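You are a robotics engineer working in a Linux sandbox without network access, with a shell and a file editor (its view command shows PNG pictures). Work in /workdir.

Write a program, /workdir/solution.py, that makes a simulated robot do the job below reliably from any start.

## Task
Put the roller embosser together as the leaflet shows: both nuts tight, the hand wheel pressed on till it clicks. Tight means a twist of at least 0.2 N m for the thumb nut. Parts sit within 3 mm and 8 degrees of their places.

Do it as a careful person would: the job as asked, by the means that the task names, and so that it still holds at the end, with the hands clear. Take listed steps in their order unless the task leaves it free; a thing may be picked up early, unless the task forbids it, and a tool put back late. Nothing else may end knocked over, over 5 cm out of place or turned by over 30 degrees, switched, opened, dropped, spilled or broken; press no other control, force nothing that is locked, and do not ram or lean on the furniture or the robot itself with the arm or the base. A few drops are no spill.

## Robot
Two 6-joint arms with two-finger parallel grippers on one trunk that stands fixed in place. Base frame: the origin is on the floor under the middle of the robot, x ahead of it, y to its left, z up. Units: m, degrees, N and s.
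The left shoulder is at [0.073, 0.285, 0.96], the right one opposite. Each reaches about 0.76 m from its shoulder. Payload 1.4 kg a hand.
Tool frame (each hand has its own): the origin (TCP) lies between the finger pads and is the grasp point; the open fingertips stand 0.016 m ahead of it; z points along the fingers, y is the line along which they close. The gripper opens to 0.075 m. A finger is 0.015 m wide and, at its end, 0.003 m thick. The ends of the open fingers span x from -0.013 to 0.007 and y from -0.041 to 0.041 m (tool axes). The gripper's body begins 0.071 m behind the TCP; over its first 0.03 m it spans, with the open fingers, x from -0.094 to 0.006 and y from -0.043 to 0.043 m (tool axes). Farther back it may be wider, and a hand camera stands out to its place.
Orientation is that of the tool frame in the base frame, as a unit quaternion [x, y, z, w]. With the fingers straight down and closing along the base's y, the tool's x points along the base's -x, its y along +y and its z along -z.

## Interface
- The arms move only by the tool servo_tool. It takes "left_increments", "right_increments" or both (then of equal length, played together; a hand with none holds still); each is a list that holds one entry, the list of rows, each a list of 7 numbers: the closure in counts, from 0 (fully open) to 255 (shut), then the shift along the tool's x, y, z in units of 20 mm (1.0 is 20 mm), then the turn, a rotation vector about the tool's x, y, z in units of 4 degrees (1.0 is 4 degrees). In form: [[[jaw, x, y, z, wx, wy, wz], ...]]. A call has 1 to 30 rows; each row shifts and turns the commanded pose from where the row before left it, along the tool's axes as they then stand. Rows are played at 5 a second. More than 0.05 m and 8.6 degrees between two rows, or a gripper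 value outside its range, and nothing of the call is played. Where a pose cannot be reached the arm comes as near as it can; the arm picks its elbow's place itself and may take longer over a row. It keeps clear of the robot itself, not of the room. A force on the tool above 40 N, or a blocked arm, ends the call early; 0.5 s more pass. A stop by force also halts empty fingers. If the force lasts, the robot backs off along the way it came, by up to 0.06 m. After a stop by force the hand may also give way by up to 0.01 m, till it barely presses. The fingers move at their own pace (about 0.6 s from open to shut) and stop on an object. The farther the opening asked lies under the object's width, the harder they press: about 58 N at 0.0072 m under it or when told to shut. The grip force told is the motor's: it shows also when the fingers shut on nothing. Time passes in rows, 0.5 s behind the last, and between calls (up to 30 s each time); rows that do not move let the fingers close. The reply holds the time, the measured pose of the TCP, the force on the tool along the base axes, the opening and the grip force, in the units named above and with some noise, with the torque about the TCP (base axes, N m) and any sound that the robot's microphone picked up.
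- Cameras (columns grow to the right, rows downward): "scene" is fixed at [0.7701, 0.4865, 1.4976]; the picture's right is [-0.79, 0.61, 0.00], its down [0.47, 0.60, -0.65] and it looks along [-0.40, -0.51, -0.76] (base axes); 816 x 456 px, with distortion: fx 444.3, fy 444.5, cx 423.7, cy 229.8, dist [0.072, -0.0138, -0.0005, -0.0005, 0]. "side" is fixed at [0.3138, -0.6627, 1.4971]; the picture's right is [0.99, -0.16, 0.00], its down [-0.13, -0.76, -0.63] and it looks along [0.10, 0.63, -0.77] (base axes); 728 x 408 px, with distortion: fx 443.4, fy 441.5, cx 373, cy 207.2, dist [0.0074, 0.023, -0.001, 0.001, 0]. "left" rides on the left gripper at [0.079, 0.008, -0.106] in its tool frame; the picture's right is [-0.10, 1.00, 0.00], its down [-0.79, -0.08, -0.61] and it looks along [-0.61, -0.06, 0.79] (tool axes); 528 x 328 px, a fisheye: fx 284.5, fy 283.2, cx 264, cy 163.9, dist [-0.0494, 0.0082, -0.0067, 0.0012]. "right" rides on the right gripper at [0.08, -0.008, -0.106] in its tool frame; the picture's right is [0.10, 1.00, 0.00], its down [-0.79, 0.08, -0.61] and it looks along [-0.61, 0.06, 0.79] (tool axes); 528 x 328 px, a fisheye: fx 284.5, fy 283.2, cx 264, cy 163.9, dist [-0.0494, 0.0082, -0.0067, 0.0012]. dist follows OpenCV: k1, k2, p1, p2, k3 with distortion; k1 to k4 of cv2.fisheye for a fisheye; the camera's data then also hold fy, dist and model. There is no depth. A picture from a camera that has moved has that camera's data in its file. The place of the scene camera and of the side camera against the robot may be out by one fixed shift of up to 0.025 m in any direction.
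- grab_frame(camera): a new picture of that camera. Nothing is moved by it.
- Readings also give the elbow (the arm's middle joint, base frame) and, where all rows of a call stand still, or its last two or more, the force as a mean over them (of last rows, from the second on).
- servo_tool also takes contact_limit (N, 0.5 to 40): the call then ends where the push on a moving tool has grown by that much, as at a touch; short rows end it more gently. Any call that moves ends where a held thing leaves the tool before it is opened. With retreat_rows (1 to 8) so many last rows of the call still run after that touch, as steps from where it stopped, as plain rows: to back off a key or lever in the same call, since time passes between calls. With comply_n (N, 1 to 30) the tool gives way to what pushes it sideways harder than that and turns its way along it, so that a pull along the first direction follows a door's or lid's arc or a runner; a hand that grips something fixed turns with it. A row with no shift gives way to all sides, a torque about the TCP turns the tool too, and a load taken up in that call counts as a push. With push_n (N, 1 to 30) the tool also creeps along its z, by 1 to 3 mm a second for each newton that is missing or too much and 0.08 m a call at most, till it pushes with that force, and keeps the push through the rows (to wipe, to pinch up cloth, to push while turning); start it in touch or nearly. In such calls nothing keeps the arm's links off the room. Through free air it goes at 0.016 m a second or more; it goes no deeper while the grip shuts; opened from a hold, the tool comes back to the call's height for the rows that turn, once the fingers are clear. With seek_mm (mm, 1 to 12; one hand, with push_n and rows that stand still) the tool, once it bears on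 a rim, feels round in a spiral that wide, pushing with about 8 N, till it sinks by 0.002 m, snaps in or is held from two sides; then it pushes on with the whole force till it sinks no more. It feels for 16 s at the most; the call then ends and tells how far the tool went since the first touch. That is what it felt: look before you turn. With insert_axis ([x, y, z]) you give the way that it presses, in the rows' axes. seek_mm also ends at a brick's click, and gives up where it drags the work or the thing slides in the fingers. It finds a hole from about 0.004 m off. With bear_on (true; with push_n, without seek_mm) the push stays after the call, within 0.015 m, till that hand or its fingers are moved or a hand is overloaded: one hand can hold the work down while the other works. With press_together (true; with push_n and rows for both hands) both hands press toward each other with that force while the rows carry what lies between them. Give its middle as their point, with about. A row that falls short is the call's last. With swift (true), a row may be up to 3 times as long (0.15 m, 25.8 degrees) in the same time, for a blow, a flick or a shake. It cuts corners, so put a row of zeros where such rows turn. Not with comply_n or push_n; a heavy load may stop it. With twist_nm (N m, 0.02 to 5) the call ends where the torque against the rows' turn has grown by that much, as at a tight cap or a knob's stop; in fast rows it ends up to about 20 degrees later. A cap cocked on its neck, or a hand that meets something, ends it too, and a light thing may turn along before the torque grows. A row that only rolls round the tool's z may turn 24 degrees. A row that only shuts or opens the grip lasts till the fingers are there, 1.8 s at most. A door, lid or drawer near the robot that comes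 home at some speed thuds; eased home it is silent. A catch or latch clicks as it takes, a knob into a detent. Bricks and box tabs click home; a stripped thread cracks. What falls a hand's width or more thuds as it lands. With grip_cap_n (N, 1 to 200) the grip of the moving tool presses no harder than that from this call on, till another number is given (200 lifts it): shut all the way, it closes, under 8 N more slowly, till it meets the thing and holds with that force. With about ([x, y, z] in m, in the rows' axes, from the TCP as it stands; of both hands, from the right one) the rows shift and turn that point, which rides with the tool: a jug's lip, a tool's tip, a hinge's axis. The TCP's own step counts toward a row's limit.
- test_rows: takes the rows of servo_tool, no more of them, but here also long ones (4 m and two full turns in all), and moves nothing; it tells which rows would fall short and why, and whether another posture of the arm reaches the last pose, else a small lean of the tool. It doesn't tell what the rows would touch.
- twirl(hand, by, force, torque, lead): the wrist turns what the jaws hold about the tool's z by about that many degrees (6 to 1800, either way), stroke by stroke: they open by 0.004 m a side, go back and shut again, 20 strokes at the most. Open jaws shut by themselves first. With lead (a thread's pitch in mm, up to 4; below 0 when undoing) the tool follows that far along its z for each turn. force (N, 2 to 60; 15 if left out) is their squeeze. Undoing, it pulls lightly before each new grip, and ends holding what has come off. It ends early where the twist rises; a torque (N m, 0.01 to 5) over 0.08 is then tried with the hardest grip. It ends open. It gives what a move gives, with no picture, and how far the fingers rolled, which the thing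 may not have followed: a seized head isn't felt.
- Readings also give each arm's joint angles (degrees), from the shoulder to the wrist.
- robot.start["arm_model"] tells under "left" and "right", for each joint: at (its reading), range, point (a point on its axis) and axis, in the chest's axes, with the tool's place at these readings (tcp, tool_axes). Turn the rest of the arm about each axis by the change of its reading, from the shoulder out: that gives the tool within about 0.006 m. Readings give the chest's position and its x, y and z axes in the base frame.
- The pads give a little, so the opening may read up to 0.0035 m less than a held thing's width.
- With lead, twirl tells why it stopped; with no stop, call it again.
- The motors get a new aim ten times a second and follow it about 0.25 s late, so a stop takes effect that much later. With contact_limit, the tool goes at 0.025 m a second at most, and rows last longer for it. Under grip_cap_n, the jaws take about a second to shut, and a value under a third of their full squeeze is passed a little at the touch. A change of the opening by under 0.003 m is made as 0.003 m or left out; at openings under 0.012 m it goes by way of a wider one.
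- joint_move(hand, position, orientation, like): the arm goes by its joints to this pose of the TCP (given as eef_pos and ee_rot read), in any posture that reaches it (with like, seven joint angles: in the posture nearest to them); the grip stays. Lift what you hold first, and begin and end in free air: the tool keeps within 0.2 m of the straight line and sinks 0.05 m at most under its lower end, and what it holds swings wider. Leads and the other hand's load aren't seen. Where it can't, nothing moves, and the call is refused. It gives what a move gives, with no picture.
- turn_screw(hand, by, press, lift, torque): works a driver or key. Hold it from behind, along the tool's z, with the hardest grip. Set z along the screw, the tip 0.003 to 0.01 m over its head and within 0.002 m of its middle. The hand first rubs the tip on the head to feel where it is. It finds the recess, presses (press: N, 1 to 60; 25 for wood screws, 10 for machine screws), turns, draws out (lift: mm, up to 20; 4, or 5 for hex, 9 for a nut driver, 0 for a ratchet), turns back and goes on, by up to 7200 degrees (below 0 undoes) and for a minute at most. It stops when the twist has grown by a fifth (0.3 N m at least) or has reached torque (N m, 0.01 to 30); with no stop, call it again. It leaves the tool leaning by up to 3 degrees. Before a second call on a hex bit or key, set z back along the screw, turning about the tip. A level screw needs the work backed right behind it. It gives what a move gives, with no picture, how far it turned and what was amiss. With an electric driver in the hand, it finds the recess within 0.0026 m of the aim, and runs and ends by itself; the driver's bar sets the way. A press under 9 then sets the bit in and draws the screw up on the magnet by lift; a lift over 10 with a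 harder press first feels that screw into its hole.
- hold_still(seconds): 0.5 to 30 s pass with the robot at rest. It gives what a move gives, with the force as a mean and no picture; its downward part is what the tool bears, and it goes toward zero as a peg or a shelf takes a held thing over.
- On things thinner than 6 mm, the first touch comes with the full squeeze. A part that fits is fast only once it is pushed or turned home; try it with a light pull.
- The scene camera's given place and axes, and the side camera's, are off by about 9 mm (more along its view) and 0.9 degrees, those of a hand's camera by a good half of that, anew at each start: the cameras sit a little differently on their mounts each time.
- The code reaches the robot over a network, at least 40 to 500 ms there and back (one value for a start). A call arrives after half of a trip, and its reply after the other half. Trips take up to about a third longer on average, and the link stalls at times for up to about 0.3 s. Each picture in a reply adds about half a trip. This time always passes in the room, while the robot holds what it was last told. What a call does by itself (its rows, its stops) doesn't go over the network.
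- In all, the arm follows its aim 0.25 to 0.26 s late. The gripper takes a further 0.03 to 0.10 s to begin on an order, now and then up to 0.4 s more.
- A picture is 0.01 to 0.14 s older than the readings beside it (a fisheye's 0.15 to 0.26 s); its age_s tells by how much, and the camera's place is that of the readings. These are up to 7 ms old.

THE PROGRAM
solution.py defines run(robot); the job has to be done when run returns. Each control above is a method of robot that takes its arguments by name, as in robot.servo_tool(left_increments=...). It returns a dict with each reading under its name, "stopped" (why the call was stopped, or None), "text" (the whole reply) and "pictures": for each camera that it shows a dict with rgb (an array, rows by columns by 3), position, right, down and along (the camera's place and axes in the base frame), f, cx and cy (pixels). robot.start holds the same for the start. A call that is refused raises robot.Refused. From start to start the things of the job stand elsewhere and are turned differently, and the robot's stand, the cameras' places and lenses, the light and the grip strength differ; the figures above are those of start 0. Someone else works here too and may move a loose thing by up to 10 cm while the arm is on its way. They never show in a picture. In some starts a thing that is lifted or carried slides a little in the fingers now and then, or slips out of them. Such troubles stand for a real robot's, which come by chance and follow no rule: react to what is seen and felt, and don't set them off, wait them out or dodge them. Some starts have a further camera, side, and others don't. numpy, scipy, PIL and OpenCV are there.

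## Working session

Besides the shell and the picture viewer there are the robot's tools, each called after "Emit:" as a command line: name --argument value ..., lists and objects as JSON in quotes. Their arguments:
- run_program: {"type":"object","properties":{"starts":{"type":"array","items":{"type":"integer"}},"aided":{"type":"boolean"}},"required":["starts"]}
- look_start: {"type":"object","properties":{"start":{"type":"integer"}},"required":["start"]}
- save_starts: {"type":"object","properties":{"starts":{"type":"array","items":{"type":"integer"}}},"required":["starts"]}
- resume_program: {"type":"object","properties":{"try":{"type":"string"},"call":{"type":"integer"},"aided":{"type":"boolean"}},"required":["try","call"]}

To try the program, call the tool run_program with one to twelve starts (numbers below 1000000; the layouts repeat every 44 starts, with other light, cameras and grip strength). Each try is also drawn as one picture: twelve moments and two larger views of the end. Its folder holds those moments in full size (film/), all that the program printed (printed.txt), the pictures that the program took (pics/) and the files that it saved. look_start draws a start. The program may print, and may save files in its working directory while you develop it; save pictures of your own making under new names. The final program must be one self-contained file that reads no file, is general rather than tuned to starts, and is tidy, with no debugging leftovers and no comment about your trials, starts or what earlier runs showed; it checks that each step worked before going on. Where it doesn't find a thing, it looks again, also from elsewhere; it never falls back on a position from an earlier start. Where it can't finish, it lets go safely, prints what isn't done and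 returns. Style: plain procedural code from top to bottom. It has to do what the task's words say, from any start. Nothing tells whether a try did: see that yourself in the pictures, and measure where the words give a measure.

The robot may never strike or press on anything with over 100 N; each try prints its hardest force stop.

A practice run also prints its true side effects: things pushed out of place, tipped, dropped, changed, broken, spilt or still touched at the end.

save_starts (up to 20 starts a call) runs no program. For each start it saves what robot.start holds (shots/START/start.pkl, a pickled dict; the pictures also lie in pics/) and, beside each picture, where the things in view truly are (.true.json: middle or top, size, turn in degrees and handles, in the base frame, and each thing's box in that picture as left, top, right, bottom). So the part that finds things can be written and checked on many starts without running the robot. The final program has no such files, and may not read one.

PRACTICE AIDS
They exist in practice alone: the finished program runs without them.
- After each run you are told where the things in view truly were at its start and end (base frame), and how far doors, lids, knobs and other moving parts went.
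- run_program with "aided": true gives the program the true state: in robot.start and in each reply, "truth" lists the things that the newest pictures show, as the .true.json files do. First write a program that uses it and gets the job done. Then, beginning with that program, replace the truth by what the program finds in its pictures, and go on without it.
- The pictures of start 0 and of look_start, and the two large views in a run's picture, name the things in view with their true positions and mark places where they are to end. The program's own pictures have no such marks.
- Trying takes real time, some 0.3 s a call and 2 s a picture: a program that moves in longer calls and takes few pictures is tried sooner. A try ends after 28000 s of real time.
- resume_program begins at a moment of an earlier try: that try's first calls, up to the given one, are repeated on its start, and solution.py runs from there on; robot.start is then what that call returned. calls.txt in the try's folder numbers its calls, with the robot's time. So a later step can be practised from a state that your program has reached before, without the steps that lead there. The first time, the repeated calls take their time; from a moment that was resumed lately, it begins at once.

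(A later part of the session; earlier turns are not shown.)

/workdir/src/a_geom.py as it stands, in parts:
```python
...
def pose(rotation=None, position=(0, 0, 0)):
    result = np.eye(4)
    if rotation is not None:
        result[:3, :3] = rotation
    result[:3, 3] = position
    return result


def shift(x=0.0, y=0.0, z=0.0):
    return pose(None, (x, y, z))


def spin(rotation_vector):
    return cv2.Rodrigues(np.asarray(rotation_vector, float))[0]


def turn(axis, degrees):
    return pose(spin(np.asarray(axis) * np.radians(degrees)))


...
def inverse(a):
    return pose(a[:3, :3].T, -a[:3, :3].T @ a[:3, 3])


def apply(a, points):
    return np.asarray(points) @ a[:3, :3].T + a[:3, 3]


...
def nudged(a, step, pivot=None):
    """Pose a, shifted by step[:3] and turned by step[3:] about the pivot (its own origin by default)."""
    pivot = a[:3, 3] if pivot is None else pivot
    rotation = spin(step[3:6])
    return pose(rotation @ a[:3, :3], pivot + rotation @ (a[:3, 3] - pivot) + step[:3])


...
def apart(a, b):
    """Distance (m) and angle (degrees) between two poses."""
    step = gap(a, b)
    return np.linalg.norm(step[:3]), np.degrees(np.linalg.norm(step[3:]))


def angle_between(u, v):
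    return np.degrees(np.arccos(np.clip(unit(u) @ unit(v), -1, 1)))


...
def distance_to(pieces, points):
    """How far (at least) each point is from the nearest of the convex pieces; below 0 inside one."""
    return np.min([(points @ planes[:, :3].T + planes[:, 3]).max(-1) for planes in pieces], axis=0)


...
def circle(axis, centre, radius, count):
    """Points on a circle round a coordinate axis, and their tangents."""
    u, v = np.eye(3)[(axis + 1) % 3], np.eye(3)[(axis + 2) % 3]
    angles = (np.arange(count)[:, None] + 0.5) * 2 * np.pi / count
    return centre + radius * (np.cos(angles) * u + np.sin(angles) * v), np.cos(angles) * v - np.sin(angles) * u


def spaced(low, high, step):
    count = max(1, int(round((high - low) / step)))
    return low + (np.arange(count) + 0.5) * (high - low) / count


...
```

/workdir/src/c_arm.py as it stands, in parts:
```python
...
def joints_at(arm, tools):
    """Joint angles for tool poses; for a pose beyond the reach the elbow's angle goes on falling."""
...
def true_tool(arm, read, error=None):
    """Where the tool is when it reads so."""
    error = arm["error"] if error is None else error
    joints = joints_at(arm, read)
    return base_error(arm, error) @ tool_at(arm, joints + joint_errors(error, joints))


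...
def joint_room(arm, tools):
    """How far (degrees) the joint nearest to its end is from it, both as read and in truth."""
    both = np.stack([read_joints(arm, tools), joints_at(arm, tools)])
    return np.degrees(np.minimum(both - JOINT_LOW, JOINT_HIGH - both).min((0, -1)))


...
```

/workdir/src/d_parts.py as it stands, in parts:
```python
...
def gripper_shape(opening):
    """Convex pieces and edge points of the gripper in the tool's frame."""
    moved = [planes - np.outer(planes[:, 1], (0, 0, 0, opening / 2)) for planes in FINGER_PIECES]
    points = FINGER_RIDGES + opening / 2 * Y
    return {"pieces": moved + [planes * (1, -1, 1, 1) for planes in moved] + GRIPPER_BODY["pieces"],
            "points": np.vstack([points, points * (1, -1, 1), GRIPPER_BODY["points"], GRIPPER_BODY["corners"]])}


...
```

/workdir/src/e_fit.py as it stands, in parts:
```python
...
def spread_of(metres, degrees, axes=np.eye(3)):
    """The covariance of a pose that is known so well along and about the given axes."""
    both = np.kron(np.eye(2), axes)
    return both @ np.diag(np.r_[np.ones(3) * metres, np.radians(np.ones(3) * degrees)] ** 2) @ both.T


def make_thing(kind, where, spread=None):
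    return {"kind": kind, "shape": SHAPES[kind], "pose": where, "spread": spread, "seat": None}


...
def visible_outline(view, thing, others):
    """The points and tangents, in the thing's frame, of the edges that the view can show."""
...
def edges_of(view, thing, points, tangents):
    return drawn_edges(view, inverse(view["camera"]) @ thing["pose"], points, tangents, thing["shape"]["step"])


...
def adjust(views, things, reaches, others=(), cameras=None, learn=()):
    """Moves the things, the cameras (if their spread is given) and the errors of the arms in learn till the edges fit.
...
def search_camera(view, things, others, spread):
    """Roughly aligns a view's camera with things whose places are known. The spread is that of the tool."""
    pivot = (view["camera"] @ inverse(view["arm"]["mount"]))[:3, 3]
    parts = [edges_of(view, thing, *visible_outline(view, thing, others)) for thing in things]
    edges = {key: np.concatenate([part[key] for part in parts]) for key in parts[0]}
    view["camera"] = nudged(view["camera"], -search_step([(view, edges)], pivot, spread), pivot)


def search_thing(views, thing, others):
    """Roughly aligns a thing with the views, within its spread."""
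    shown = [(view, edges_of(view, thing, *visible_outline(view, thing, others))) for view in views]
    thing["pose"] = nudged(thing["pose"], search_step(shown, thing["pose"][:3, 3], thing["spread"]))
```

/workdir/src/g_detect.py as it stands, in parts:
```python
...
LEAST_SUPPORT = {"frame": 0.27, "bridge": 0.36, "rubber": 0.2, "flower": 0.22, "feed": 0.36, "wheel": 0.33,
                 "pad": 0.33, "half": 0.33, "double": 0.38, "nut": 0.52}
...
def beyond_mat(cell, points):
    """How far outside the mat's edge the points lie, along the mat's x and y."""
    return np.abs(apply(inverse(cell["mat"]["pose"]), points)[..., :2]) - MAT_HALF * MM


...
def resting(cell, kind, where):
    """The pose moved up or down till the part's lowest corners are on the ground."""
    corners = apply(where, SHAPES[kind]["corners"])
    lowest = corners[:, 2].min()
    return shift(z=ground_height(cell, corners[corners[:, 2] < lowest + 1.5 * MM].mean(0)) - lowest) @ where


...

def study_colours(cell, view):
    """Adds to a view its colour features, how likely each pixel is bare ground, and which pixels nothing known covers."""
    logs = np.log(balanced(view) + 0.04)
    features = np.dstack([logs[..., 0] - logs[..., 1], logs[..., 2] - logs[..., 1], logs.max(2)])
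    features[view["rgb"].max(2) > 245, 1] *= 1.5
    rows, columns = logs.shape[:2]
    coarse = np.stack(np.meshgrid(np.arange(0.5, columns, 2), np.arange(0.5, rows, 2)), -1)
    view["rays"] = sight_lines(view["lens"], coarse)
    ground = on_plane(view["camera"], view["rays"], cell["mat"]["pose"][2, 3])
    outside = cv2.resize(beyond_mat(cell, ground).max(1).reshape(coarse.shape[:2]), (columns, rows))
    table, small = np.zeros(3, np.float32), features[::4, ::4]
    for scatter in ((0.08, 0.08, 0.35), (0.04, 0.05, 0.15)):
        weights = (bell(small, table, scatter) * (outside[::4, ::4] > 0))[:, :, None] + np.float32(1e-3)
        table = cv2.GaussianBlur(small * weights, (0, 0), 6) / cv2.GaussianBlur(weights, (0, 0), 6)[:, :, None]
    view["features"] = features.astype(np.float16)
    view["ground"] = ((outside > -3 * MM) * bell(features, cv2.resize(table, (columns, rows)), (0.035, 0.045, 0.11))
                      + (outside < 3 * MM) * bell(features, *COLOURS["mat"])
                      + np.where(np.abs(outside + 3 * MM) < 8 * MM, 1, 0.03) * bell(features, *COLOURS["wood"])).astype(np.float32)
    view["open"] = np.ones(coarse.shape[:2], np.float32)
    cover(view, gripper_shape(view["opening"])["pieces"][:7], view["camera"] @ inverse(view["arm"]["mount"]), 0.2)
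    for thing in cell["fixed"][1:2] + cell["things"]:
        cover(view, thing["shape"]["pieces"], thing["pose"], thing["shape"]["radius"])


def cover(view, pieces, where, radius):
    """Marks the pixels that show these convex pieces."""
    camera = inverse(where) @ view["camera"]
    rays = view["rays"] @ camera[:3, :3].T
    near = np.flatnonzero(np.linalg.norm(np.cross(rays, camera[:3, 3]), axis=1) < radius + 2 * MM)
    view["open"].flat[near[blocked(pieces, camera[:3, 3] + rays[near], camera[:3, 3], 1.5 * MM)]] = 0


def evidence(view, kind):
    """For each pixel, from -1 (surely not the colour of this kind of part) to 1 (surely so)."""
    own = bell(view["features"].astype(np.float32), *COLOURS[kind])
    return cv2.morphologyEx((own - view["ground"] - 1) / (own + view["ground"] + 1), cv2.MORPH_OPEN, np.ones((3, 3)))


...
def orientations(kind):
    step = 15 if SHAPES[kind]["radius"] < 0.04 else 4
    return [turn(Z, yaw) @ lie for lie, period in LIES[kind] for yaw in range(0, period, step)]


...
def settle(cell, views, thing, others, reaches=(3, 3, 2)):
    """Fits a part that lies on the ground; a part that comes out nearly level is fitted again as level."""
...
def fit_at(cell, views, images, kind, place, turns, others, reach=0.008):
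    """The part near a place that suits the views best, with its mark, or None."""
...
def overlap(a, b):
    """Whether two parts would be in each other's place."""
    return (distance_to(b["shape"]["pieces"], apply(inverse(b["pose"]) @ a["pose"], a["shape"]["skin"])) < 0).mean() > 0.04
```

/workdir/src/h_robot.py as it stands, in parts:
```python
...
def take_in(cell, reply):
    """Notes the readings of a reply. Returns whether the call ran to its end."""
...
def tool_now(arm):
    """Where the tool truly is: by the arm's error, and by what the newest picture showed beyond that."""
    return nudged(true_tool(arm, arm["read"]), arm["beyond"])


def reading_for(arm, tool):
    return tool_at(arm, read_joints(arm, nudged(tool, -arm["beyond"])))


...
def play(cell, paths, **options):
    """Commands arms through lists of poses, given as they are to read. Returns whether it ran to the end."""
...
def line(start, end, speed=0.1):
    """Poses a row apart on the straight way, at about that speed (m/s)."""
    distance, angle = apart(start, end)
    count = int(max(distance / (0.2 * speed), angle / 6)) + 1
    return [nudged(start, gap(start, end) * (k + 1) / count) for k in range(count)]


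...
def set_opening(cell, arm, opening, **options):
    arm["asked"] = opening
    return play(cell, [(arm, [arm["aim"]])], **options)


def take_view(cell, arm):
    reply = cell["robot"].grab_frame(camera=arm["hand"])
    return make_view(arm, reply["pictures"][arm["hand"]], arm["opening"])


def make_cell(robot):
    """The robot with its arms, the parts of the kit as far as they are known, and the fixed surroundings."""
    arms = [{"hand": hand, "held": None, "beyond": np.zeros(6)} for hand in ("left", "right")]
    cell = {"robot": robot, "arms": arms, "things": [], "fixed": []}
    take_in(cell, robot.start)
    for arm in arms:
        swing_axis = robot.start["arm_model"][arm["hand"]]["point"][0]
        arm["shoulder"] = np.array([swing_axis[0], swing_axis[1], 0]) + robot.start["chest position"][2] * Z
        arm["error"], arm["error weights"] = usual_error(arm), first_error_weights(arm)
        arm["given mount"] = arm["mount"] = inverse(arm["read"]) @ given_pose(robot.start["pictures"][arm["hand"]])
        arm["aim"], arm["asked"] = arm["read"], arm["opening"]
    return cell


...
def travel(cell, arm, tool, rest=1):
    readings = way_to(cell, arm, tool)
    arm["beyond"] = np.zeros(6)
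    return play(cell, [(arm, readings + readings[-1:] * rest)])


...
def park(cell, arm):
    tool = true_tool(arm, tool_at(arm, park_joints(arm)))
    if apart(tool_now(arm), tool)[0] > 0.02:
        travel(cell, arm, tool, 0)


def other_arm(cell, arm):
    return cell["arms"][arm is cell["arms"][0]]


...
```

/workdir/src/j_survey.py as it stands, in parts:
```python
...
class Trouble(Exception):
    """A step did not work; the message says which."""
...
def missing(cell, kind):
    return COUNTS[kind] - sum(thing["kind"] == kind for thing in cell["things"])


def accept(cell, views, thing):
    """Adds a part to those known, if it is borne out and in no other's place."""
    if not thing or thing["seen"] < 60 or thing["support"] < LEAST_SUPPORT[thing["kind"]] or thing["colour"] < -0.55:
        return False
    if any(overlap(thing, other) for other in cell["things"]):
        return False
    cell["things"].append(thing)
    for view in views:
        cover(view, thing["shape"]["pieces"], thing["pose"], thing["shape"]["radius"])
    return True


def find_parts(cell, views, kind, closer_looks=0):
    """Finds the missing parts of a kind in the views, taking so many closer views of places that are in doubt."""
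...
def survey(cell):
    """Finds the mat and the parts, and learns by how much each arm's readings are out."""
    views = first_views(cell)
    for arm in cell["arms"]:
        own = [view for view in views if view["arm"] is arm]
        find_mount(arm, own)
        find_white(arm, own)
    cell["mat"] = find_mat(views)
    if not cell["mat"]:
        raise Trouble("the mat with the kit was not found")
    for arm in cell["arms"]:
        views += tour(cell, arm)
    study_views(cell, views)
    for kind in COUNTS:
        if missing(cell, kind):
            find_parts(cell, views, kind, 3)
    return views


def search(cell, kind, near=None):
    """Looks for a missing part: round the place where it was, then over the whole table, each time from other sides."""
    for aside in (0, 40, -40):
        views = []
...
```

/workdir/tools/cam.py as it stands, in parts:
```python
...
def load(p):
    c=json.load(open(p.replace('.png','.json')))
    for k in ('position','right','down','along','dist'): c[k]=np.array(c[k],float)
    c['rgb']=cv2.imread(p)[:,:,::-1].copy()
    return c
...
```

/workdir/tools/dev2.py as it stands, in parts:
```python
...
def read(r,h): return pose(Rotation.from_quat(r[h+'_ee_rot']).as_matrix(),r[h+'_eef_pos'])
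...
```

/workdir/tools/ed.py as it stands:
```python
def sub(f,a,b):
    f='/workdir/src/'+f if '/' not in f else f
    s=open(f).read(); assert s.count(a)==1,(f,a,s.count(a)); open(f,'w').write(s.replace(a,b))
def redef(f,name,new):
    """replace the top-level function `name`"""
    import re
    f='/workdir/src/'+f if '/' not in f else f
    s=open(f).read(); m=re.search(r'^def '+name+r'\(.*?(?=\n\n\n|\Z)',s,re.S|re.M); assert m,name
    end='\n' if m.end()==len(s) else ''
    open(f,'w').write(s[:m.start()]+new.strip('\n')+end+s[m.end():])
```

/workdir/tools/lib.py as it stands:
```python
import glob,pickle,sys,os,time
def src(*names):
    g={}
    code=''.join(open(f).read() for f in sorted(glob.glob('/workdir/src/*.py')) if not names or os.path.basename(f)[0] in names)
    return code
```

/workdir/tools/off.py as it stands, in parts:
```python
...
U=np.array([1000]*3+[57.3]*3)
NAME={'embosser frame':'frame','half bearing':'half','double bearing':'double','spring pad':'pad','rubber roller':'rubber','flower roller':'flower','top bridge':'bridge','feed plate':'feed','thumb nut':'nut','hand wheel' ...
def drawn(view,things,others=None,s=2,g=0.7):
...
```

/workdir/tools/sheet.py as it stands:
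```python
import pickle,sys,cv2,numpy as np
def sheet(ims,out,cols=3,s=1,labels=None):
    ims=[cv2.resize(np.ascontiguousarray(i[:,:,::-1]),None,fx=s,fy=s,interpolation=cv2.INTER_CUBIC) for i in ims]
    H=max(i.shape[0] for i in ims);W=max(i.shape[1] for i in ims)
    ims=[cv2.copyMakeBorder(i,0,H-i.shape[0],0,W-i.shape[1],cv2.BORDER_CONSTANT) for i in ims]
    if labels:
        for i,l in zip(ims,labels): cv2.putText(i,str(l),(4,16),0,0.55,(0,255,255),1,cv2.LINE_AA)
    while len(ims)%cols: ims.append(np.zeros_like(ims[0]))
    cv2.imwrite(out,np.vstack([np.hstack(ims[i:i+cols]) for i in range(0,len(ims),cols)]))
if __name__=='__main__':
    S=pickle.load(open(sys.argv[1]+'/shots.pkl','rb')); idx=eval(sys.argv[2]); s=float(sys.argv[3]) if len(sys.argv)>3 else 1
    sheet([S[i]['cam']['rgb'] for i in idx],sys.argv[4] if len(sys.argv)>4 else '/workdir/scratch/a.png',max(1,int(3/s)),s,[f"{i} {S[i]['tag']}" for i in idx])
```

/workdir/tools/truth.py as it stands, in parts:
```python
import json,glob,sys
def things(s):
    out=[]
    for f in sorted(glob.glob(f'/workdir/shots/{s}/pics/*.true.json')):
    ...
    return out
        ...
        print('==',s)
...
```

```bash
cd /workdir && export OMP_NUM_THREADS=1 OPENBLAS_NUM_THREADS=1 && cat > src/k_plan.py <<'E'


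# ---------------------------------------------------------------- planning how to take a part and where to put it

def seat(kind, name, y, z, x=0.0, turned=np.eye(4)):
    return {"kind": kind, "name": name, "pose": shift(x * MM, y * MM, z * MM) @ turned}


def pair(kind, name, z, turned=np.eye(4)):
    return [seat(kind, name, AXIS_Y, z, x, turned) for x in (-SLOT_X, SLOT_X)]


# The parts' places in the frame, in the leaflet's order.
SEATS = (pair("half", "lower half bearing", SILL + 7) + [seat("rubber", "rubber roller", AXIS_Y, SILL + 14)]
         + pair("double", "double bearing", SILL + 29) + [seat("flower", "flower roller", AXIS_Y, SILL + 44)]
         + pair("half", "upper half bearing", SILL + 51, turn(X, 180)) + pair("pad", "spring pad", SILL + 64)
         + [seat("bridge", "top bridge", AXIS_Y, POST_TOP + 3)]
         + [seat("nut", "thumb nut", AXIS_Y + s * STUD_Y, POST_TOP + 11, s * SLOT_X) for s in (-1, 1)]
         + [seat("feed", "feed plate", FEED_Y, FEED_TOP + 5.5), seat("wheel", "hand wheel", AXIS_Y, SILL + 14, 104)])
SLIDERS = ("half", "double", "pad")
HALF_TURNS = [np.eye(4), turn(Z, 180)]
ALL_HALF_TURNS = HALF_TURNS + [turn(X, 180), turn(Y, 180)]
ROLLS = [turn(X, angle) for angle in range(0, 360, 10)]
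# The turns after which a part is the same as before.
SYMMETRIES = {"half": HALF_TURNS, "double": ALL_HALF_TURNS, "pad": ALL_HALF_TURNS, "bridge": HALF_TURNS, "feed": HALF_TURNS,
              "rubber": ROLLS, "flower": ROLLS, "wheel": ROLLS,
              "nut": [turn(Z, angle) @ turn(X, over) for angle in range(0, 360, 15) for over in (0, 180)]}


def patch(*boxes):
    """Points a millimetre apart on flat boxes."""
    return np.vstack([np.stack(np.meshgrid(*[spaced(*sorted(span), 1) for span in np.reshape(box, (3, 2))]), -1).reshape(-1, 3) for box in boxes])


def pinches(axis, width, lobes, anchors, depths, least, angles=range(0, 360, 10), extra=0.0):
    """Grasps across an axis, with an anchor so far before the TCP, whose fingers cover the least area (mm2) of each lobe."""
    closing, first, found = np.eye(3)[axis], Z if axis < 2 else X, []
    for angle in angles:
        along = -spin(np.radians(angle) * closing) @ first
        for sign in (1, -1):
            axes = np.transpose([np.cross(sign * closing, along), sign * closing, along])
            for anchor in anchors:
                for aside, depth in [(aside, depth) for aside in (0, -4) for depth in depths]:
                    tcp = anchor - axes @ (aside, 0, depth)
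                    x, _, z = np.transpose((np.vstack(lobes) - tcp) @ axes)
                    covered = (z < 14.5) & (x < 5.5) & (x > np.interp(-z, -FINGER[:, 0], FINGER[:, 1]) + 1)
                    area = min(part.sum() for part in np.split(covered, len(lobes)))
                    if area >= least:
                        cost = extra + 12 * np.sqrt(least / area) + 0.3 * abs(aside) + 0.08 * np.linalg.norm(anchor)
                        found.append((pose(axes, tcp * MM), width * MM, cost, axis))
    return found


def slider_grasps(height, upper, lower):
    top, middle = height / 2, [np.zeros(3)]
    face = patch((0, 0, -5.5, 5.5, lower - top, top - upper), *[(0, 0, t * 5.5, t * 16, -top, top) for t in (-1, 1)])
    depths = (5, 9, 12, 15, 19) if height > 20 else (5, 8, 10, 11.5, 13, 14.5)
    return (pinches(0, 19, [face], middle, depths, 40)
            + pinches(1, 32, [patch((s * 6.5, s * 9.5, 0, 0, -top, top)) for s in (-1, 1)], middle, depths, 5, extra=8)
            + pinches(2, height, [patch((-9.5, 9.5, t * 5.5, t * 11, 0, 0)) for t in (-1, 1)], middle, (5, 8, 10), 8, extra=5))


def make_grasps(kind):
    """The grasps of a kind of part: poses of the tool in its frame, widths, costs and closing axes."""
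    from_above, middle = range(-50, 51, 10), [np.zeros(3)]
    if kind in SLIDERS:
        found = slider_grasps(*{"half": (14, 5, 0), "double": (30, 5, 5), "pad": (12, 0, 0)}[kind])
    elif kind in ("rubber", "flower"):
        found = pinches(1, 30, [patch((-49, 49, 0, 0, -1.5, 1.5))], np.outer((0, -15, 15, -28, 28), X), (5, 8), 30, from_above)
    elif kind == "bridge":
        found = pinches(1, 24, [patch((-66, 66, 0, 0, -3, 3))], np.outer((0, -25, 25), X), (9, 11, 12.5, 14), 18, from_above)
        found += pinches(0, 24, [patch((80, 80, 13, 30, -3, 3))], [np.array([80, 22.5, 0])], (11, 12.5, 14), 15, from_above, 30)
        found += pinches(0, 24, [patch((80, 80, -13, -30, -3, 3))], [np.array([80, -22.5, 0])], (11, 12.5, 14), 15, from_above, 30)
    elif kind == "feed":
        found = pinches(1, 44, [patch((-66, 66, 0, 0, -5.5, -1.5))], np.outer((0, -20, 20), X) - 3.5 * Z, (8, 10, 12), 25, from_above)
        found += pinches(0, 3, [patch((48.5, 48.5, -22, 22, -1.5, 5.5))], [np.array([48.5, 0, 2])], (11, 12.5, 14), 20, from_above, 30)
    elif kind == "nut":
        found = pinches(1, 26, [patch((-1.5, 1.5, 0, 0, -5, 5))], middle, (9, 11, 12, 13.5), 12, range(-90, 91, 10))
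        found += pinches(2, 10, [patch((-9, 9, -9, 9, 0, 0))], middle, (10, 14), 40, [90], 5)
    else:
        found = pinches(1, 48, [patch((-7, 7, 0, 0, -1.5, 1.5))], middle, (3, 6, 9), 25, range(-90, 91, 10))
        found += pinches(0, 14, [patch((0, 0, -17, 17, -17, 17))], middle, (10, 18), 60, [0], 5)
    return dict(zip(("poses", "widths", "costs", "axes"), map(np.array, zip(*found))))


def rise_past(pieces, points, direction, margin):
    """How far the points have to move in a direction to be past the convex pieces, grown by the margin, for good."""
    planes, starts = np.vstack(pieces), np.cumsum([0] + [len(piece) for piece in pieces[:-1]])
    slope = planes[:, :3] @ direction
    slope[np.abs(slope) < 1e-6] = 1e-6
    where = (margin - planes[:, 3:] - planes[:, :3] @ points.T) / slope[:, None]
    leave = np.minimum.reduceat(np.where(slope[:, None] > 0, where, np.inf), starts)
    enter = np.maximum.reduceat(np.where(slope[:, None] < 0, where, -np.inf), starts)
    return leave[enter < leave].max(initial=-1.0)


def needed_rise(tool, opening, things, direction, margin):
    """How far the gripper has to be drawn back in a direction to be clear of the things from there on."""
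    gripper, rises = gripper_shape(opening), [-1.0]
    for thing in things:
        local = inverse(thing["pose"]) @ tool
        points, corners, way = apply(local, gripper["points"]), thing["shape"]["corners"], direction @ thing["pose"][:3, :3]
        low, high = corners.min(0) - 0.03, corners.max(0) + 0.03
        near = ((points > low) & (points < high)).all(1)
        if near.any():
            rises.append(rise_past(thing["shape"]["pieces"], points[near], way, margin))
            if thing["kind"] not in ("ground", "leaflet"):
                edges = apply(inverse(local), thing["shape"]["points"][::2])
                rises.append(rise_past(gripper["pieces"], edges[np.abs(edges[:, 1]) < 0.07], -direction @ tool[:3, :3], margin))
    return max(rises)


LOWEST_POINTS = np.array([(x, y, z) for x, half_width, z in ((6, 0, 16), (-4.7, 0, 16), (-13.2, 0, 8), (-94, 30, -42), (-96, 48, -56),
                                                             (8, 48, -56), (98, 22, -92)) for y in (-half_width, half_width)]) * MM
LEAST_GAP = {"bridge": 0.2 * MM, "nut": 0.8 * MM}


def reach_costs(cell, tools):
    """For each arm and tool pose, a cost that grows with the tilt and near the joints' ends; infinite beyond them."""
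    costs = []
    for arm in cell["arms"]:
        room = joint_room(arm, tools)
        close = np.maximum(0.15 - np.hypot(*(tools[:, :2, 3] - arm["shoulder"][:2]).T), 0)
        roll = np.abs(np.degrees(joints_at(arm, tools)[:, 4:])) @ (0.05, 0.03)
        costs.append(np.where(room > 0, 0.2 * np.maximum(9 - room, 0) ** 2 + 1000 * close + roll, np.inf))
    return np.array(costs) + 0.005 * np.degrees(np.arccos(np.clip(-tools[:, 2, 2], -1, 1))) ** 2


def station(cell, kind, where, role):
    """A pose of a part with the costs of holding it there, by arm, symmetric pose and grasp."""
    if kind not in cell["grasps"]:
        cell["grasps"][kind] = make_grasps(kind)
    grasps, poses = cell["grasps"][kind], where @ np.array(SYMMETRIES[kind])
    usable = poses[:, 2, :3] @ grasps["poses"][:, :3, 2].T < -0.55
    if role == "seat":
        usable &= (grasps["axes"] == (0 if kind in SLIDERS else 1))
    variant, grasp = np.nonzero(usable)
    tools = poses[variant] @ grasps["poses"][grasp]
    heights = tools[:, 2, :3] @ LOWEST_POINTS.T + tools[:, 2, 3:] - np.abs(tools[:, 2, 1:2]) * grasps["widths"][grasp, None] / 2
    above = heights.min(1) > cell["mat"]["pose"][2, 3] - (0 if role == "stage" else MAT_THICKNESS * MM)
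    costs = np.full((2,) + usable.shape, np.inf, np.float32)
    costs[:, variant[above], grasp[above]] = reach_costs(cell, tools[above]) + grasps["costs"][grasp[above]] / 2
    return {"kind": kind, "poses": poses, "role": role, "costs": costs, "best": costs.min(1), "checked": {}}


def check_grasp(cell, thing, place, variant, grasp):
    """Raises the cost of a grasp at a station by what stands in its way. Notes the opening and the rise that it needs."""
    kind, grasps = thing["kind"], cell["grasps"][thing["kind"]]
    tool, width = place["poses"][variant] @ grasps["poses"][grasp], grasps["widths"][grasp]
    others = [other for other in cell["things"] + cell["fixed"][1:] if other is not thing]
    if place["role"] == "seat":
        way = cell["frame"]["pose"][:3, 0] if kind == "wheel" else Z
        opening = width + 5 * MM
        rise = max(needed_rise(tool, opening, others + cell["fixed"][:1], way, 1.5 * MM),
                   needed_rise(tool, width, others, way, 1.5 * MM), 0)
        extra = 700 * rise if rise <= MOST_DROP.get(kind, 0) else np.inf
    else:
        opening, rise, extra = width, 0, np.inf
        for side, margin, cost in ((7, 3, 0), (4.5, 2, 6), (3, 0.8, 20)):
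            opening = min(width + 2 * side * MM, 0.074)
            if (needed_rise(tool, opening, cell["fixed"][:1], Z, LEAST_GAP.get(kind, 1.2 * MM)) <= 0
                    and needed_rise(tool, opening, others, -tool[:3, 2], margin * MM) <= 0):
                extra = cost
                break
    place["checked"][variant, grasp] = {"opening": opening, "rise": rise}
    place["costs"][:, variant, grasp] += extra
    place["best"][:, grasp] = place["costs"][:, :, grasp].min(1)


MOST_DROP = {"half": 18 * MM, "double": 12 * MM, "pad": 6 * MM, "rubber": 3 * MM, "flower": 3 * MM}
REGRASP_COST = 45


def cheapest_way(start, stages, goal):
    """The cheapest series of moves from the start by way of up to two stages: its cost, and for each move its ends, arm and grasp."""
    arriving = [goal["best"]]
    if stages:
        tables = np.array([stage["best"] for stage in stages])
        onward = []
        for _ in range(2):
            onward.append((tables + arriving[-1]).min((1, 2)) + REGRASP_COST)
            arriving.append((tables + onward[-1][:, None, None]).min(0))
    totals = [(start["best"] + table).min() for table in arriving]
    moves, here = [], start
    for level in range(int(np.argmin(totals)), -1, -1):
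        arm, grasp = np.unravel_index((here["best"] + arriving[level]).argmin(), here["best"].shape)
        there = stages[np.argmin(tables[:, arm, grasp] + onward[level - 1])] if level else goal
        moves.append((here, there, arm, grasp))
        here = there
    return min(totals), moves


def checked_way(cell, thing, start, stages, goal):
    """The cheapest way all of whose grasps are free of obstacles."""
    for _ in range(1500):
        cost, moves = cheapest_way(start, stages, goal)
        ends = [(place, place["costs"][arm, :, grasp].argmin(), grasp) for here, there, arm, grasp in moves for place in (here, there)]
        unchecked = [end for end in ends if end[1:] not in end[0]["checked"]]
        if not unchecked or cost == np.inf:
            return cost, moves
        for end in unchecked:
            check_grasp(cell, thing, *end)
    return np.inf, []


def free_spots(cell, thing, avoid=()):
    """For each arm a spot on the mat that it reaches well and that has room round it."""
    radius = thing["shape"]["radius"]
    limits = MAT_HALF * MM - min(radius, 0.06) - 0.012
    spots = apply(cell["mat"]["pose"], GRID[::3, ::3][(np.abs(GRID[::3, ::3, :2]) < limits).all(2)])
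    others = [other for other in cell["things"] + cell["fixed"][1:2] + list(avoid) if other is not thing]
    tops = [apply(other["pose"], other["shape"]["points"][::6]) for other in others]
    room = np.min([(np.linalg.norm(spots[:, None, :2] - top[:, :2], axis=2) - 0.6 * (top[:, 2] - spots[0, 2])).min(1) for top in tops], 0) - radius
    for other in others:
        room[distance_to(other["shape"]["pieces"], apply(inverse(other["pose"]), spots + 3 * MM * Z)) < 0] = -1
    costs = [np.abs(np.linalg.norm((spots - arm["shoulder"])[:, :2], axis=1) - 0.31) + 4 * np.maximum(0.03 - room, 0) for arm in cell["arms"]]
    return [spots[cost.argmin()] for cost in costs]


def stages_for(cell, thing, goal, avoid=()):
    """Stations on free spots of the mat, where the part lies as it does now or as it will in the frame."""
    kind, found = thing["kind"], []
    lies = [(lie, period) for lie, period in LIES[kind] if kind == "half" or lie is not ON_END]
    if kind in ("rubber", "flower"):
        return found
    for spot in free_spots(cell, thing, avoid):
        for lie, period in lies:
            for yaw in range(0, period, 15):
                placed = make_thing(kind, resting(cell, kind, shift(*spot) @ turn(Z, yaw) @ lie))
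                if lie is not ON_END and not any(overlap(placed, other) for other in cell["things"] + cell["fixed"][1:2] if other is not thing):
                    found.append(station(cell, kind, placed["pose"], "stage"))
    return found


def first_move(cell, thing, cost, moves):
    if cost == np.inf:
        return None
    here, there, arm, grasp = moves[0]
    taken, put = [place["costs"][arm, :, grasp].argmin() for place in (here, there)]
    grasps = cell["grasps"][thing["kind"]]
    return {"cost": cost, "moves": len(moves), "thing": thing, "arm": cell["arms"][arm], "grasp": grasps["poses"][grasp], "width": grasps["widths"][grasp],
            "symmetry": SYMMETRIES[thing["kind"]][taken], "opening": here["checked"][taken, grasp]["opening"],
            "end": there["poses"][put], "final": there["role"] == "seat", "release": there["checked"][put, grasp]}


def plan_move(cell, things, where):
    """The next move of whichever of the parts is most easily brought to a pose in the frame, or None."""
    goal = station(cell, things[0]["kind"], where, "seat")
    starts = [station(cell, thing["kind"], thing["pose"], "start") for thing in things]
    plans = [first_move(cell, thing, *checked_way(cell, thing, start, [], goal)) for thing, start in zip(things, starts)]
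    if min([plan["cost"] for plan in plans if plan], default=np.inf) > REGRASP_COST + 25:
        stages = stages_for(cell, things[0], goal)
        plans = [first_move(cell, thing, *checked_way(cell, thing, start, stages, goal)) for thing, start in zip(things, starts)]
    return min([plan for plan in plans if plan], key=lambda plan: plan["cost"], default=None)
E
sed -i 's/cell = {"robot": robot, "arms": arms, "things": \[\], "fixed": \[\]}/cell = {"robot": robot, "arms": arms, "things": [], "fixed": [], "grasps": {}}/' src/h_robot.py
cat >> tools/off.py <<'E'
def truth_cell(s):
    """a cell with true poses and nominal arms"""
    T=truth_of(s);w=[t for t in T if t['name']=='hand wheel'][0];M=shift(*w['centre'])@turn(Z,w['yaw']+180)@shift(-.026,.19,-.024)
    st=pickle.load(open(f'/workdir/shots/{s}/start.pkl','rb'))
    cell=make_cell(type('R',(),{'start':st}))
    cell['mat']=make_thing('mat',M);cell['fixed']=[make_thing("ground",M), make_thing("rests",M), make_thing("leaflet",M@LEAFLET_ON_MAT)]
    for t in T:
        k=NAME.get(t['name'])
        if not k: continue
        R=turn(Z,t['yaw']);c=np.array(t['centre'])
        if k in('rubber','flower','wheel'): R=pose(M[:3,:3])@turn(Z,-90)
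        elif t['tilt']==180: R=R@turn(X,180)
        elif abs(t['tilt']-90)<3: R=R@turn(Y,90)
        elif t['tilt']>1:
            b=beyond_mat(cell,c);o=M[:3,b.argmax()];o=o*np.sign(o@(c-M[:3,3]));tl=t['tilt']
            R=turn(np.cross(Z,o),min(tl,180-tl))@R@(turn(X,180) if tl>90 else np.eye(4))
        P=shift(*c)@R@shift(*-np.array({'frame':(0,0,.056),'rubber':(.0095,0,0)}.get(k,(0,0,0))))
        cell['things'].append(make_thing(k,P))
    cell['frame']=[t for t in cell['things'] if t['kind']=='frame'][0]
    return cell
E
cat > scratch/p1.py <<'E'
import sys; sys.path[:0]=['/workdir/tools']
from off import *
for s in map(int,sys.argv[1:]):
    cell=truth_cell(s);F=cell['frame']
    for S in SEATS:
        t0=time.time();C=[t for t in cell['things'] if t['kind']==S['kind'] and not t['seat']]
        p=plan_move(cell,C,F['pose']@S['pose']);t=p['thing'] if p else C[0]
        if p:
            a=t['pose']@p['symmetry']@p['grasp'];b=p['end']@p['grasp']
            print(S['kind'],len(cell['grasps'][S['kind']]['costs']),f"{time.time()-t0:.1f}s cost {p['cost']:.0f} moves {p['moves']}",p['arm']['hand'],'tilt',round(angle_between(a[:3,2],-Z)),round(angle_between(b[:3,2],-Z)),'part in tool',inverse(p['grasp'])[:3,3]*1000,'rise %.1f'%(p['release']['rise']*1000),np.degrees(joints_at(p['arm'],b)).round())
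        else: print(S['kind'],'NONE',time.time()-t0)
        t['pose']=F['pose']@S['pose'];t['seat']=S
E
python3 scratch/p1.py 32
```

```text
half 1464 0.3s cost 13 moves 1 left tilt 0 0 part in tool [ 0.   0.  11.5] rise 6.0 [-10.  32. 109.  39.  -0. -10.]
half 1464 0.2s cost 20 moves 1 right tilt 10 10 part in tool [-4.  0. 13.] rise 9.2 [50. 58. 61. 55. -8. 50.]
rubber 440 4.5s cost 26 moves 1 left tilt 0 20 part in tool [-28.   0.   8.] rise 0.0 [ -19.   43.   93.   63.   -6. -107.]
double 1300 0.3s cost 6 moves 1 left tilt 0 0 part in tool [0. 0. 9.] rise 0.5 [-10.  29. 108.  43.  -0. -10.]
double 1300 0.0s cost 9 moves 1 right tilt 10 10 part in tool [0. 0. 9.] rise 0.7 [50. 58. 57. 59. -8. 49.]
flower 440 0.2s cost 15 moves 1 left tilt 10 10 part in tool [0. 0. 8.] rise 0.0 [-33.  22. 117.  33.   5.  57.]
half 1464 0.3s cost 12 moves 1 left tilt 0 0 part in tool [ 0.   0.  14.5] rise 3.0 [-10.  26. 106.  48.   0. -10.]
half 1464 0.4s cost 14 moves 1 left tilt 0 0 part in tool [ 0.   0.  14.5] rise 3.0 [-32.  38.  87.  55.   0. -32.]
pad 1428 0.2s cost 15 moves 1 left tilt 20 20 part in tool [ 0.   0.  14.5] rise 0.0 [-12.   8. 127.  25.   4. -11.]
pad 1428 0.1s cost 11 moves 1 right tilt 10 10 part in tool [ 0.  0. 13.] rise 0.0 [50. 56. 51. 66. -8. 49.]
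bridge 792 0.2s cost 11 moves 1 left tilt 0 0 part in tool [ 0.  0. 14.] rise 0.0 [-31.  25. 103.  53.  -0.  59.]
nut 312 0.3s cost 10 moves 1 left tilt 0 0 part in tool [ 0.   0.  13.5] rise 0.0 [-12.  20. 108.  52.  -0.   3.]
nut 312 0.1s cost 14 moves 1 right tilt 10 10 part in tool [ 0.   0.  13.5] rise 0.0 [ 41.  53.  55.  69.  10. 101.]
feed NONE 2.073469638824463
wheel 236 0.1s cost 13 moves 1 left tilt 0 0 part in tool [0. 0. 3.] rise 0.0 [-43.  44.  89.  47.  -0.  47.]
```

```bash
cd /workdir && export OMP_NUM_THREADS=1 OPENBLAS_NUM_THREADS=1 && cat > src/l_handle.py <<'E'


# ---------------------------------------------------------------- taking a part and setting it down

HOVER = 0.04


def advance(cell, arm, tool, speed=0.08, share=1.0, **options):
    """Moves the command by what lies between the tool and a pose, so that the arm's present lag is made up for."""
    step = share * gap(arm["read"], reading_for(arm, tool))
    return play(cell, [(arm, line(arm["aim"], nudged(arm["aim"], step), speed))], **options)


def settle_at(cell, arm, tool, tolerance=0.8 * MM, tries=3):
    for _ in range(tries):
        distance, angle = apart(tool_now(arm), tool)
        if distance > tolerance or angle > 0.8:
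            advance(cell, arm, tool, share=0.85)


def refit(cell, view, thing):
    """Fits a loose part to a close view. Returns whether it is still about there."""
    kind, guesses = thing["kind"], []
    for look_alike in [np.eye(4)] + [turn(X, 180)] * (kind == "half"):
        guess = make_thing(kind, thing["pose"] @ look_alike, spread_of((3.5 * MM, 3.5 * MM, 1.5 * MM), (1.5, 1.5, 6 if kind in SLIDERS else 1.5)))
        others = [other for other in cell["things"] if other is not thing]
        search_thing([view], guess, others)
        settle(cell, [view], guess, others, (4, 3, 2))
        guesses.append(guess)
    if max(guess["support"] for guess in guesses) < LEAST_SUPPORT[kind] + 0.12 and SHAPES[kind]["radius"] < 0.04:
        study_colours(cell, view, thing)
        turns = [pose(cell["mat"]["pose"][:3, :3]) @ one for one in orientations(kind)]
        guesses += filter(None, [fit_at(cell, [view], [evidence(view, kind)], kind, thing["pose"][:3, 3], turns, others, 0.014)])
    best = max(guesses, key=lambda guess: guess["support"])
    thing["pose"], thing["support"] = best["pose"], best["support"]
    return best["support"] > LEAST_SUPPORT[kind] and best["seen"] > 60


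def grasp_pose(plan):
    """The planned grasp on the part as it is now known."""
    return plan["thing"]["pose"] @ plan["symmetry"] @ plan["grasp"]


def hover_over(cell, plan):
    """Brings the open fingers over the part and looks at it. Returns whether it is there."""
    arm = plan["arm"]
    park(cell, other_arm(cell, arm))
    arm["asked"] = max(plan["opening"], 0.04)
    travel(cell, arm, grasp_pose(plan) @ shift(z=-HOVER))
    return refit(cell, take_view(cell, arm), plan["thing"])


def take(cell, plan):
    """Closes the fingers on the part and lifts it. Returns whether it is in the hand."""
    arm, thing, tool = plan["arm"], plan["thing"], grasp_pose(plan)
    arm["asked"] = plan["opening"]
    advance(cell, arm, tool @ shift(z=-0.018))
    settle_at(cell, arm, tool @ shift(z=-0.018), 1.2 * MM, 2)
    advance(cell, arm, tool)
    settle_at(cell, arm, tool, 1.2 * MM, 1)
    set_opening(cell, arm, 0.0)
    holds = abs(arm["opening"] - plan["width"] + MM) < 3 * MM
    if holds:
        in_hand = inverse(tool_now(arm)) @ thing["pose"] @ plan["symmetry"]
        arm["held"], arm["in hand"] = thing, squared_up(in_hand, inverse(plan["grasp"]))
    else:
        set_opening(cell, arm, plan["opening"])
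    advance(cell, arm, shift(z=0.03) @ tool_now(arm))
    return holds and still_held(arm, plan)


def squared_up(in_hand, planned):
    """The pose in the hand that the closing fingers leave: as planned, but for what can slide between flat pads."""
    return nudged(planned, gap(planned, in_hand) * (1, 0, 1, 0, 1, 0))


def still_held(arm, plan):
    if abs(arm["opening"] - plan["width"] + MM) > 3 * MM:
        arm["held"] = None
    return arm["held"] is not None


def let_go(cell, arm, opening, away):
    """Opens the fingers and draws the hand back."""
    set_opening(cell, arm, opening)
    arm["held"] = None
    advance(cell, arm, shift(*away) @ tool_now(arm))


def move_frame(cell, where):
    """Notes a new pose of the frame, with all that is in it."""
    for thing in cell["things"]:
        if thing["seat"]:
            thing["pose"] = where @ thing["seat"]["pose"]
    cell["frame"]["pose"] = where


def look_at_frame(cell, arm, doubt=1.0):
    """Takes a view and fits the frame, the hand's place and the pose of what it holds. Returns the view."""
    view, held = take_view(cell, arm), arm["held"]
    frame = make_thing("frame", cell["frame"]["pose"], spread_of((2.5 * MM * doubt, 2.5 * MM * doubt, 0.01 * MM), (0.01, 0.01, doubt)))
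    others = [thing for thing in cell["things"] if thing is not cell["frame"]]
    view["camera"] = tool_now(arm) @ arm["mount"]
    search_camera(view, [frame], others, spread_of(2 * MM * doubt, 0.6 * doubt))
    adjust([view], [frame], (4, 3, 3, 2, 2), others, CAMERA_SPREAD)
    move_frame(cell, frame["pose"])
    cell["frame"]["support"] = frame["support"]
    arm["beyond"] = gap(true_tool(arm, arm["read"]), view["camera"] @ inverse(arm["mount"]))
    if held:
        tool = tool_now(arm)
        held["pose"], held["spread"] = tool @ arm["in hand"], spread_of((2 * MM, 0.6 * MM, 2 * MM), (1.2, 5, 1.2), tool[:3, :3])
        held["expected"] = held["pose"]
        search_thing([view], held, cell["things"])
        adjust([view], [held], (4, 3, 3, 2, 2), cell["things"])
        del held["expected"]
        arm["in hand"] = inverse(tool) @ held["pose"]
    return view
E
python3 - <<'E'
import sys; sys.path.insert(0,'/workdir/tools')
from ed import *
sub('g_detect.py','def study_colours(cell, view):','def study_colours(cell, view, sought=None):')
sub('g_detect.py','''        cover(view, thing["shape"]["pieces"], thing["pose"], thing["shape"]["radius"])
''','''        if thing is not sought:
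            cover(view, thing["shape"]["pieces"], thing["pose"], thing["shape"]["radius"])
''')
sub('j_survey.py','''            find_parts(cell, views, kind, 3)
    return views
''','''            find_parts(cell, views, kind, 3)
    if missing(cell, "frame"):
        search(cell, "frame")
    if missing(cell, "frame"):
        raise Trouble("the frame was not found")
    cell["frame"] = next(thing for thing in cell["things"] if thing["kind"] == "frame")
''')
E
cat > tools/live.py <<'E'
# helpers for test programs that run on the robot
import sys; sys.path[:0]=['/workdir/tools']
from lib import *
exec(compile(src(),'SRC','exec'))
from sheet import sheet
np.set_printoptions(suppress=True,precision=2,linewidth=200)
U=np.array([1000]*3+[57.3]*3)
NAME={'embosser frame':'frame','half bearing':'half','double bearing':'double','spring pad':'pad','rubber roller':'rubber','flower roller':'flower','top bridge':'bridge','feed plate':'feed','thumb nut':'nut','hand wheel':'wheel'}
G={'calls':0,'truth':None,'log':None}
def log(*a):
    if G['log'] is None: G['log']=open('log.txt','w')
    print(f"[{G['calls']}]",*a,file=G['log'],flush=True)
class Proxy:
    def __init__(s,r): s.r=r;s.start=r.start;s.Refused=r.Refused;G.update(calls=0,log=None,truth=r.start.get('truth'))
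    def __getattr__(s,n):
        def call(**k):
            G['calls']+=1;r=getattr(s.r,n)(**k);G['last']=r
            if r.get('truth'): G['truth']=r['truth']
            if r.get('stopped'): log('STOPPED',n,r['stopped'])
            for l in r['text'].split('\n'):
                if any(w in l.lower() for w in('sound','heard','click','thud','crack')): log('HEARD',l[:200])
            return r
        return call
def state(cell,arm,tag=''):
    r=cell['reply'];h=arm['hand']
    log(tag,'lag',gap(arm['aim'],arm['read'])*U,'F',r.get(h+'_mean force',r[h+'_wrist_force']),'T',r[h+'_wrist_torque'],'w',arm['opening'],r['stopped'] or '')
def save(cell,name):
    c={k:v for k,v in cell.items() if k not in('robot','reply','grasps')}
    sh=[(t,t.pop('shape')) for t in cell['things']+cell['fixed']+[cell['mat']]]
    pickle.dump((c,G['calls']),open(f'{name}.pkl','wb'))
    for t,s in sh: t['shape']=s
    log('SAVED',name)
def load(robot,path):
    c,n=pickle.load(open(path,'rb'))
    for t in c['things']+c['fixed']+[c['mat']]: t['shape']=SHAPES[t['kind']]
    c.update(robot=robot,grasps={})
    if robot: G['calls']=n;take_in(c,robot.start)
    return c
def drawn(view,things,others=None,s=2,g=0.7):
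    im=cv2.resize((255*(view['rgb']/255)**g).astype(np.uint8),None,fx=s,fy=s,interpolation=cv2.INTER_CUBIC)
    for t in things:
        e=edges_of(view,t,*visible_outline(view,t,things if others is None else others))
        for u in e['pixels']: cv2.circle(im,(int(((u[0]+.5)*s-.5)*16),int(((u[1]+.5)*s-.5)*16)),8,(0,255,255),-1,cv2.LINE_AA,4)
    return im
def shot(cell,view,name,things=None):
    cv2.imwrite(f"{G['calls']:03d}_{name}.jpg",drawn(view,things or cell['things'],cell['things'])[:,:,::-1])
def raw(v): return dict(hand=v['arm']['hand'],rgb=v['rgb'],lens=v['lens'],read=v['read'],camera=v['camera'],opening=v['opening'],mount=v['arm']['mount'])
def true_in_frame(kind,near=None):
    T=G['truth'];F=[t for t in T if t['name']=='embosser frame']
    if F: G['F']=shift(*F[0]['centre'])@turn(Z,F[0]['yaw'])@shift(z=-.056)
    return [(apply(inverse(G['F']),t['centre']).round(4)*1000,t['tilt'],t['yaw']) for t in T if NAME.get(t['name'])==kind and np.linalg.norm(apply(inverse(G['F']),t['centre'])[:2])<.125]
E
cat > solution.py <<'E'
import sys; sys.path.insert(0,'/workdir/tools')
from live import *
import live
def run(robot):
    cell=make_cell(Proxy(robot));survey(cell);save(cell,'surveyed')
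    log([(t['kind'],round(t['support'],2)) for t in cell['things']])
    S=SEATS[0];C=[t for t in cell['things'] if t['kind']==S['kind']]
    plan=plan_move(cell,C,cell['frame']['pose']@S['pose']);arm=plan['arm'];t=plan['thing'];p0=t['pose']
    ok=hover_over(cell,plan);log('hover',ok,t['support'],gap(p0,t['pose'])*U)
    ok=take(cell,plan);log('take',ok,arm['opening'],gap(inverse(plan['grasp']),arm['in hand'])*U)
    rel=inverse(cell['frame']['pose'])@plan['end']
    def target(h): return cell['frame']['pose']@shift(z=h)@rel@inverse(arm['in hand'])
    H=(POST_TOP-SILL+6)*MM
    travel(cell,arm,target(H+.004))
    for k in range(3):
        ih=arm['in hand'];f0=cell['frame']['pose']
        v=look_at_frame(cell,arm);shot(cell,v,'frame')
        log('look',cell['frame']['support'],t['support'],t['seen'],'beyond',arm['beyond']*U,'frame',gap(f0,cell['frame']['pose'])*U,'inhand',gap(ih,arm['in hand'])*U,'sd',np.sqrt(np.diag(t['fit spread']))*U)
        log('  in frame',gap(rel,inverse(cell['frame']['pose'])@t['pose'])*U,true_in_frame('half'))
        if k<2: settle_at(cell,arm,target(H-.002*k),0.4*MM)
    cell['rel']=rel;cell['plan']=plan;save(cell,'above')
    print(open('log.txt').read())
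E
```

```text
(no output)
```

Emit:
run_program --starts '[32]' --aided true

```text
start 32: the program crashed; ended at 72 s after 38 calls; force stops 0; side effects: em board is still touched; picture: runs/013_start32/film.png
truly, at the start (base frame, m): embosser frame middle [0.353, 0.16, 0.805], turned -90.0 degrees; half bearing middle [0.219, -0.142, 0.756], turned -126.0 degrees; double bearing middle [0.314, 0.01, 0.764], turned -115.0 degrees; half bearing middle [0.24, -0.192, 0.756], turned -90.0 degrees; spring pad middle [0.354, -0.165, 0.755], turned -3.0 degrees; half bearing middle [0.239, -0.226, 0.756], turned 92.0 degrees; double bearing middle [0.369, -0.257, 0.755], turned -115.0 degrees; half bearing middle [0.306, -0.03, 0.756], turned -90.0 degrees; spring pad middle [0.43, -0.217, 0.755], turned 112.0 degrees; rubber roller middle [0.254, 0.39, 0.764], turned 0.0 degrees; flower roller middle [0.331, 0.4, 0.764], turned -180.0 degrees; top bridge middle [0.451, 0.424, 0.752], turned 49.0 degrees; feed plate middle [0.45, -0.12, 0.762], turned -90.0 degrees; thumb nut middle [0.287, -0.082, 0.754], turned -113.0 degrees; thumb nut middle [0.3, -0.26, 0.745], turned -12.0 degrees; hand wheel middle [0.376, -0.04, 0.773], turned -180.0 degrees
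truly, at the end (base frame, m): embosser frame middle [0.353, 0.16, 0.805], turned -90.0 degrees; half bearing middle [0.219, -0.142, 0.756], turned -126.0 degrees; double bearing middle [0.314, 0.01, 0.764], turned -115.0 degrees; half bearing middle [0.24, -0.192, 0.756], turned -90.0 degrees; spring pad middle [0.354, -0.165, 0.755], turned -3.0 degrees; half bearing middle [0.239, -0.226, 0.756], turned 92.0 degrees; double bearing middle [0.369, -0.257, 0.755], turned -115.0 degrees; half bearing middle [0.306, -0.03, 0.756], turned -90.0 degrees; spring pad middle [0.43, -0.217, 0.755], turned 112.0 degrees; rubber roller middle [0.254, 0.39, 0.764], turned 0.0 degrees; flower roller middle [0.331, 0.4, 0.764], turned -180.0 degrees; top bridge middle [0.451, 0.424, 0.752], turned 49.0 degrees; feed plate middle [0.45, -0.12, 0.762], turned -90.0 degrees; thumb nut middle [0.294, -0.082, 0.754], turned -106.0 degrees; thumb nut middle [0.3, -0.26, 0.745], turned -12.0 degrees; hand wheel middle [0.376, -0.04, 0.773], turned -180.0 degrees
Traceback (most recent call last):
  File "solution.py", line 10, in run
    ok=take(cell,plan);log('take',ok,arm['opening'],gap(inverse(plan['grasp']),arm['in hand'])*U)
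                                                                               ~~~^^^^^^^^^^^
KeyError: 'in hand'
```

```bash
cd /workdir/runs/013_start32 && cat log.txt; tail -12 calls.txt | cut -c1-330; ls pics | tail -5; ls film
```

```text
[26] SAVED surveyed
[26] [('frame', np.float64(0.57)), ('bridge', np.float64(0.68)), ('flower', np.float64(0.48)), ('feed', np.float64(0.65)), ('wheel', np.float64(0.59)), ('pad', np.float64(0.51)), ('pad', np.float64(0.49)), ('half', np.float64(0.53)), ('half', np.float64(0.53)), ('half', np.float64(0.38)), ('half', np.float64(0.53)), ('double', np.float64(0.47)), ('double', np.float64(0.45)), ('nut', np.float64(0.83)), ('nut', np.float64(0.77)), ('rubber', np.float64(0.22))]
[29] hover True 0.4784790152792942 [  2.86  -2.05  -0.06 107.23 144.59   0.  ]
27 55.0 s servo_tool
28 59.4 s servo_tool
29 59.6 s grab_frame
30 62.0 s servo_tool
31 62.9 s servo_tool
32 63.8 s servo_tool
33 64.8 s servo_tool
34 65.7 s servo_tool
35 68.9 s servo_tool
36 70.1 s servo_tool
37 71.2 s servo_tool
38 72.2 s servo_tool
029_right.png
032_right.json
032_right.png
036_left.json
036_left.png
00_0s.png
01_6s.png
02_11s.png
03_16s.png
04_23s.png
05_28s.png
06_28s.png
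07_50s.png
08_55s.png
09_62s.png
10_69s.png
11_72s.png
```

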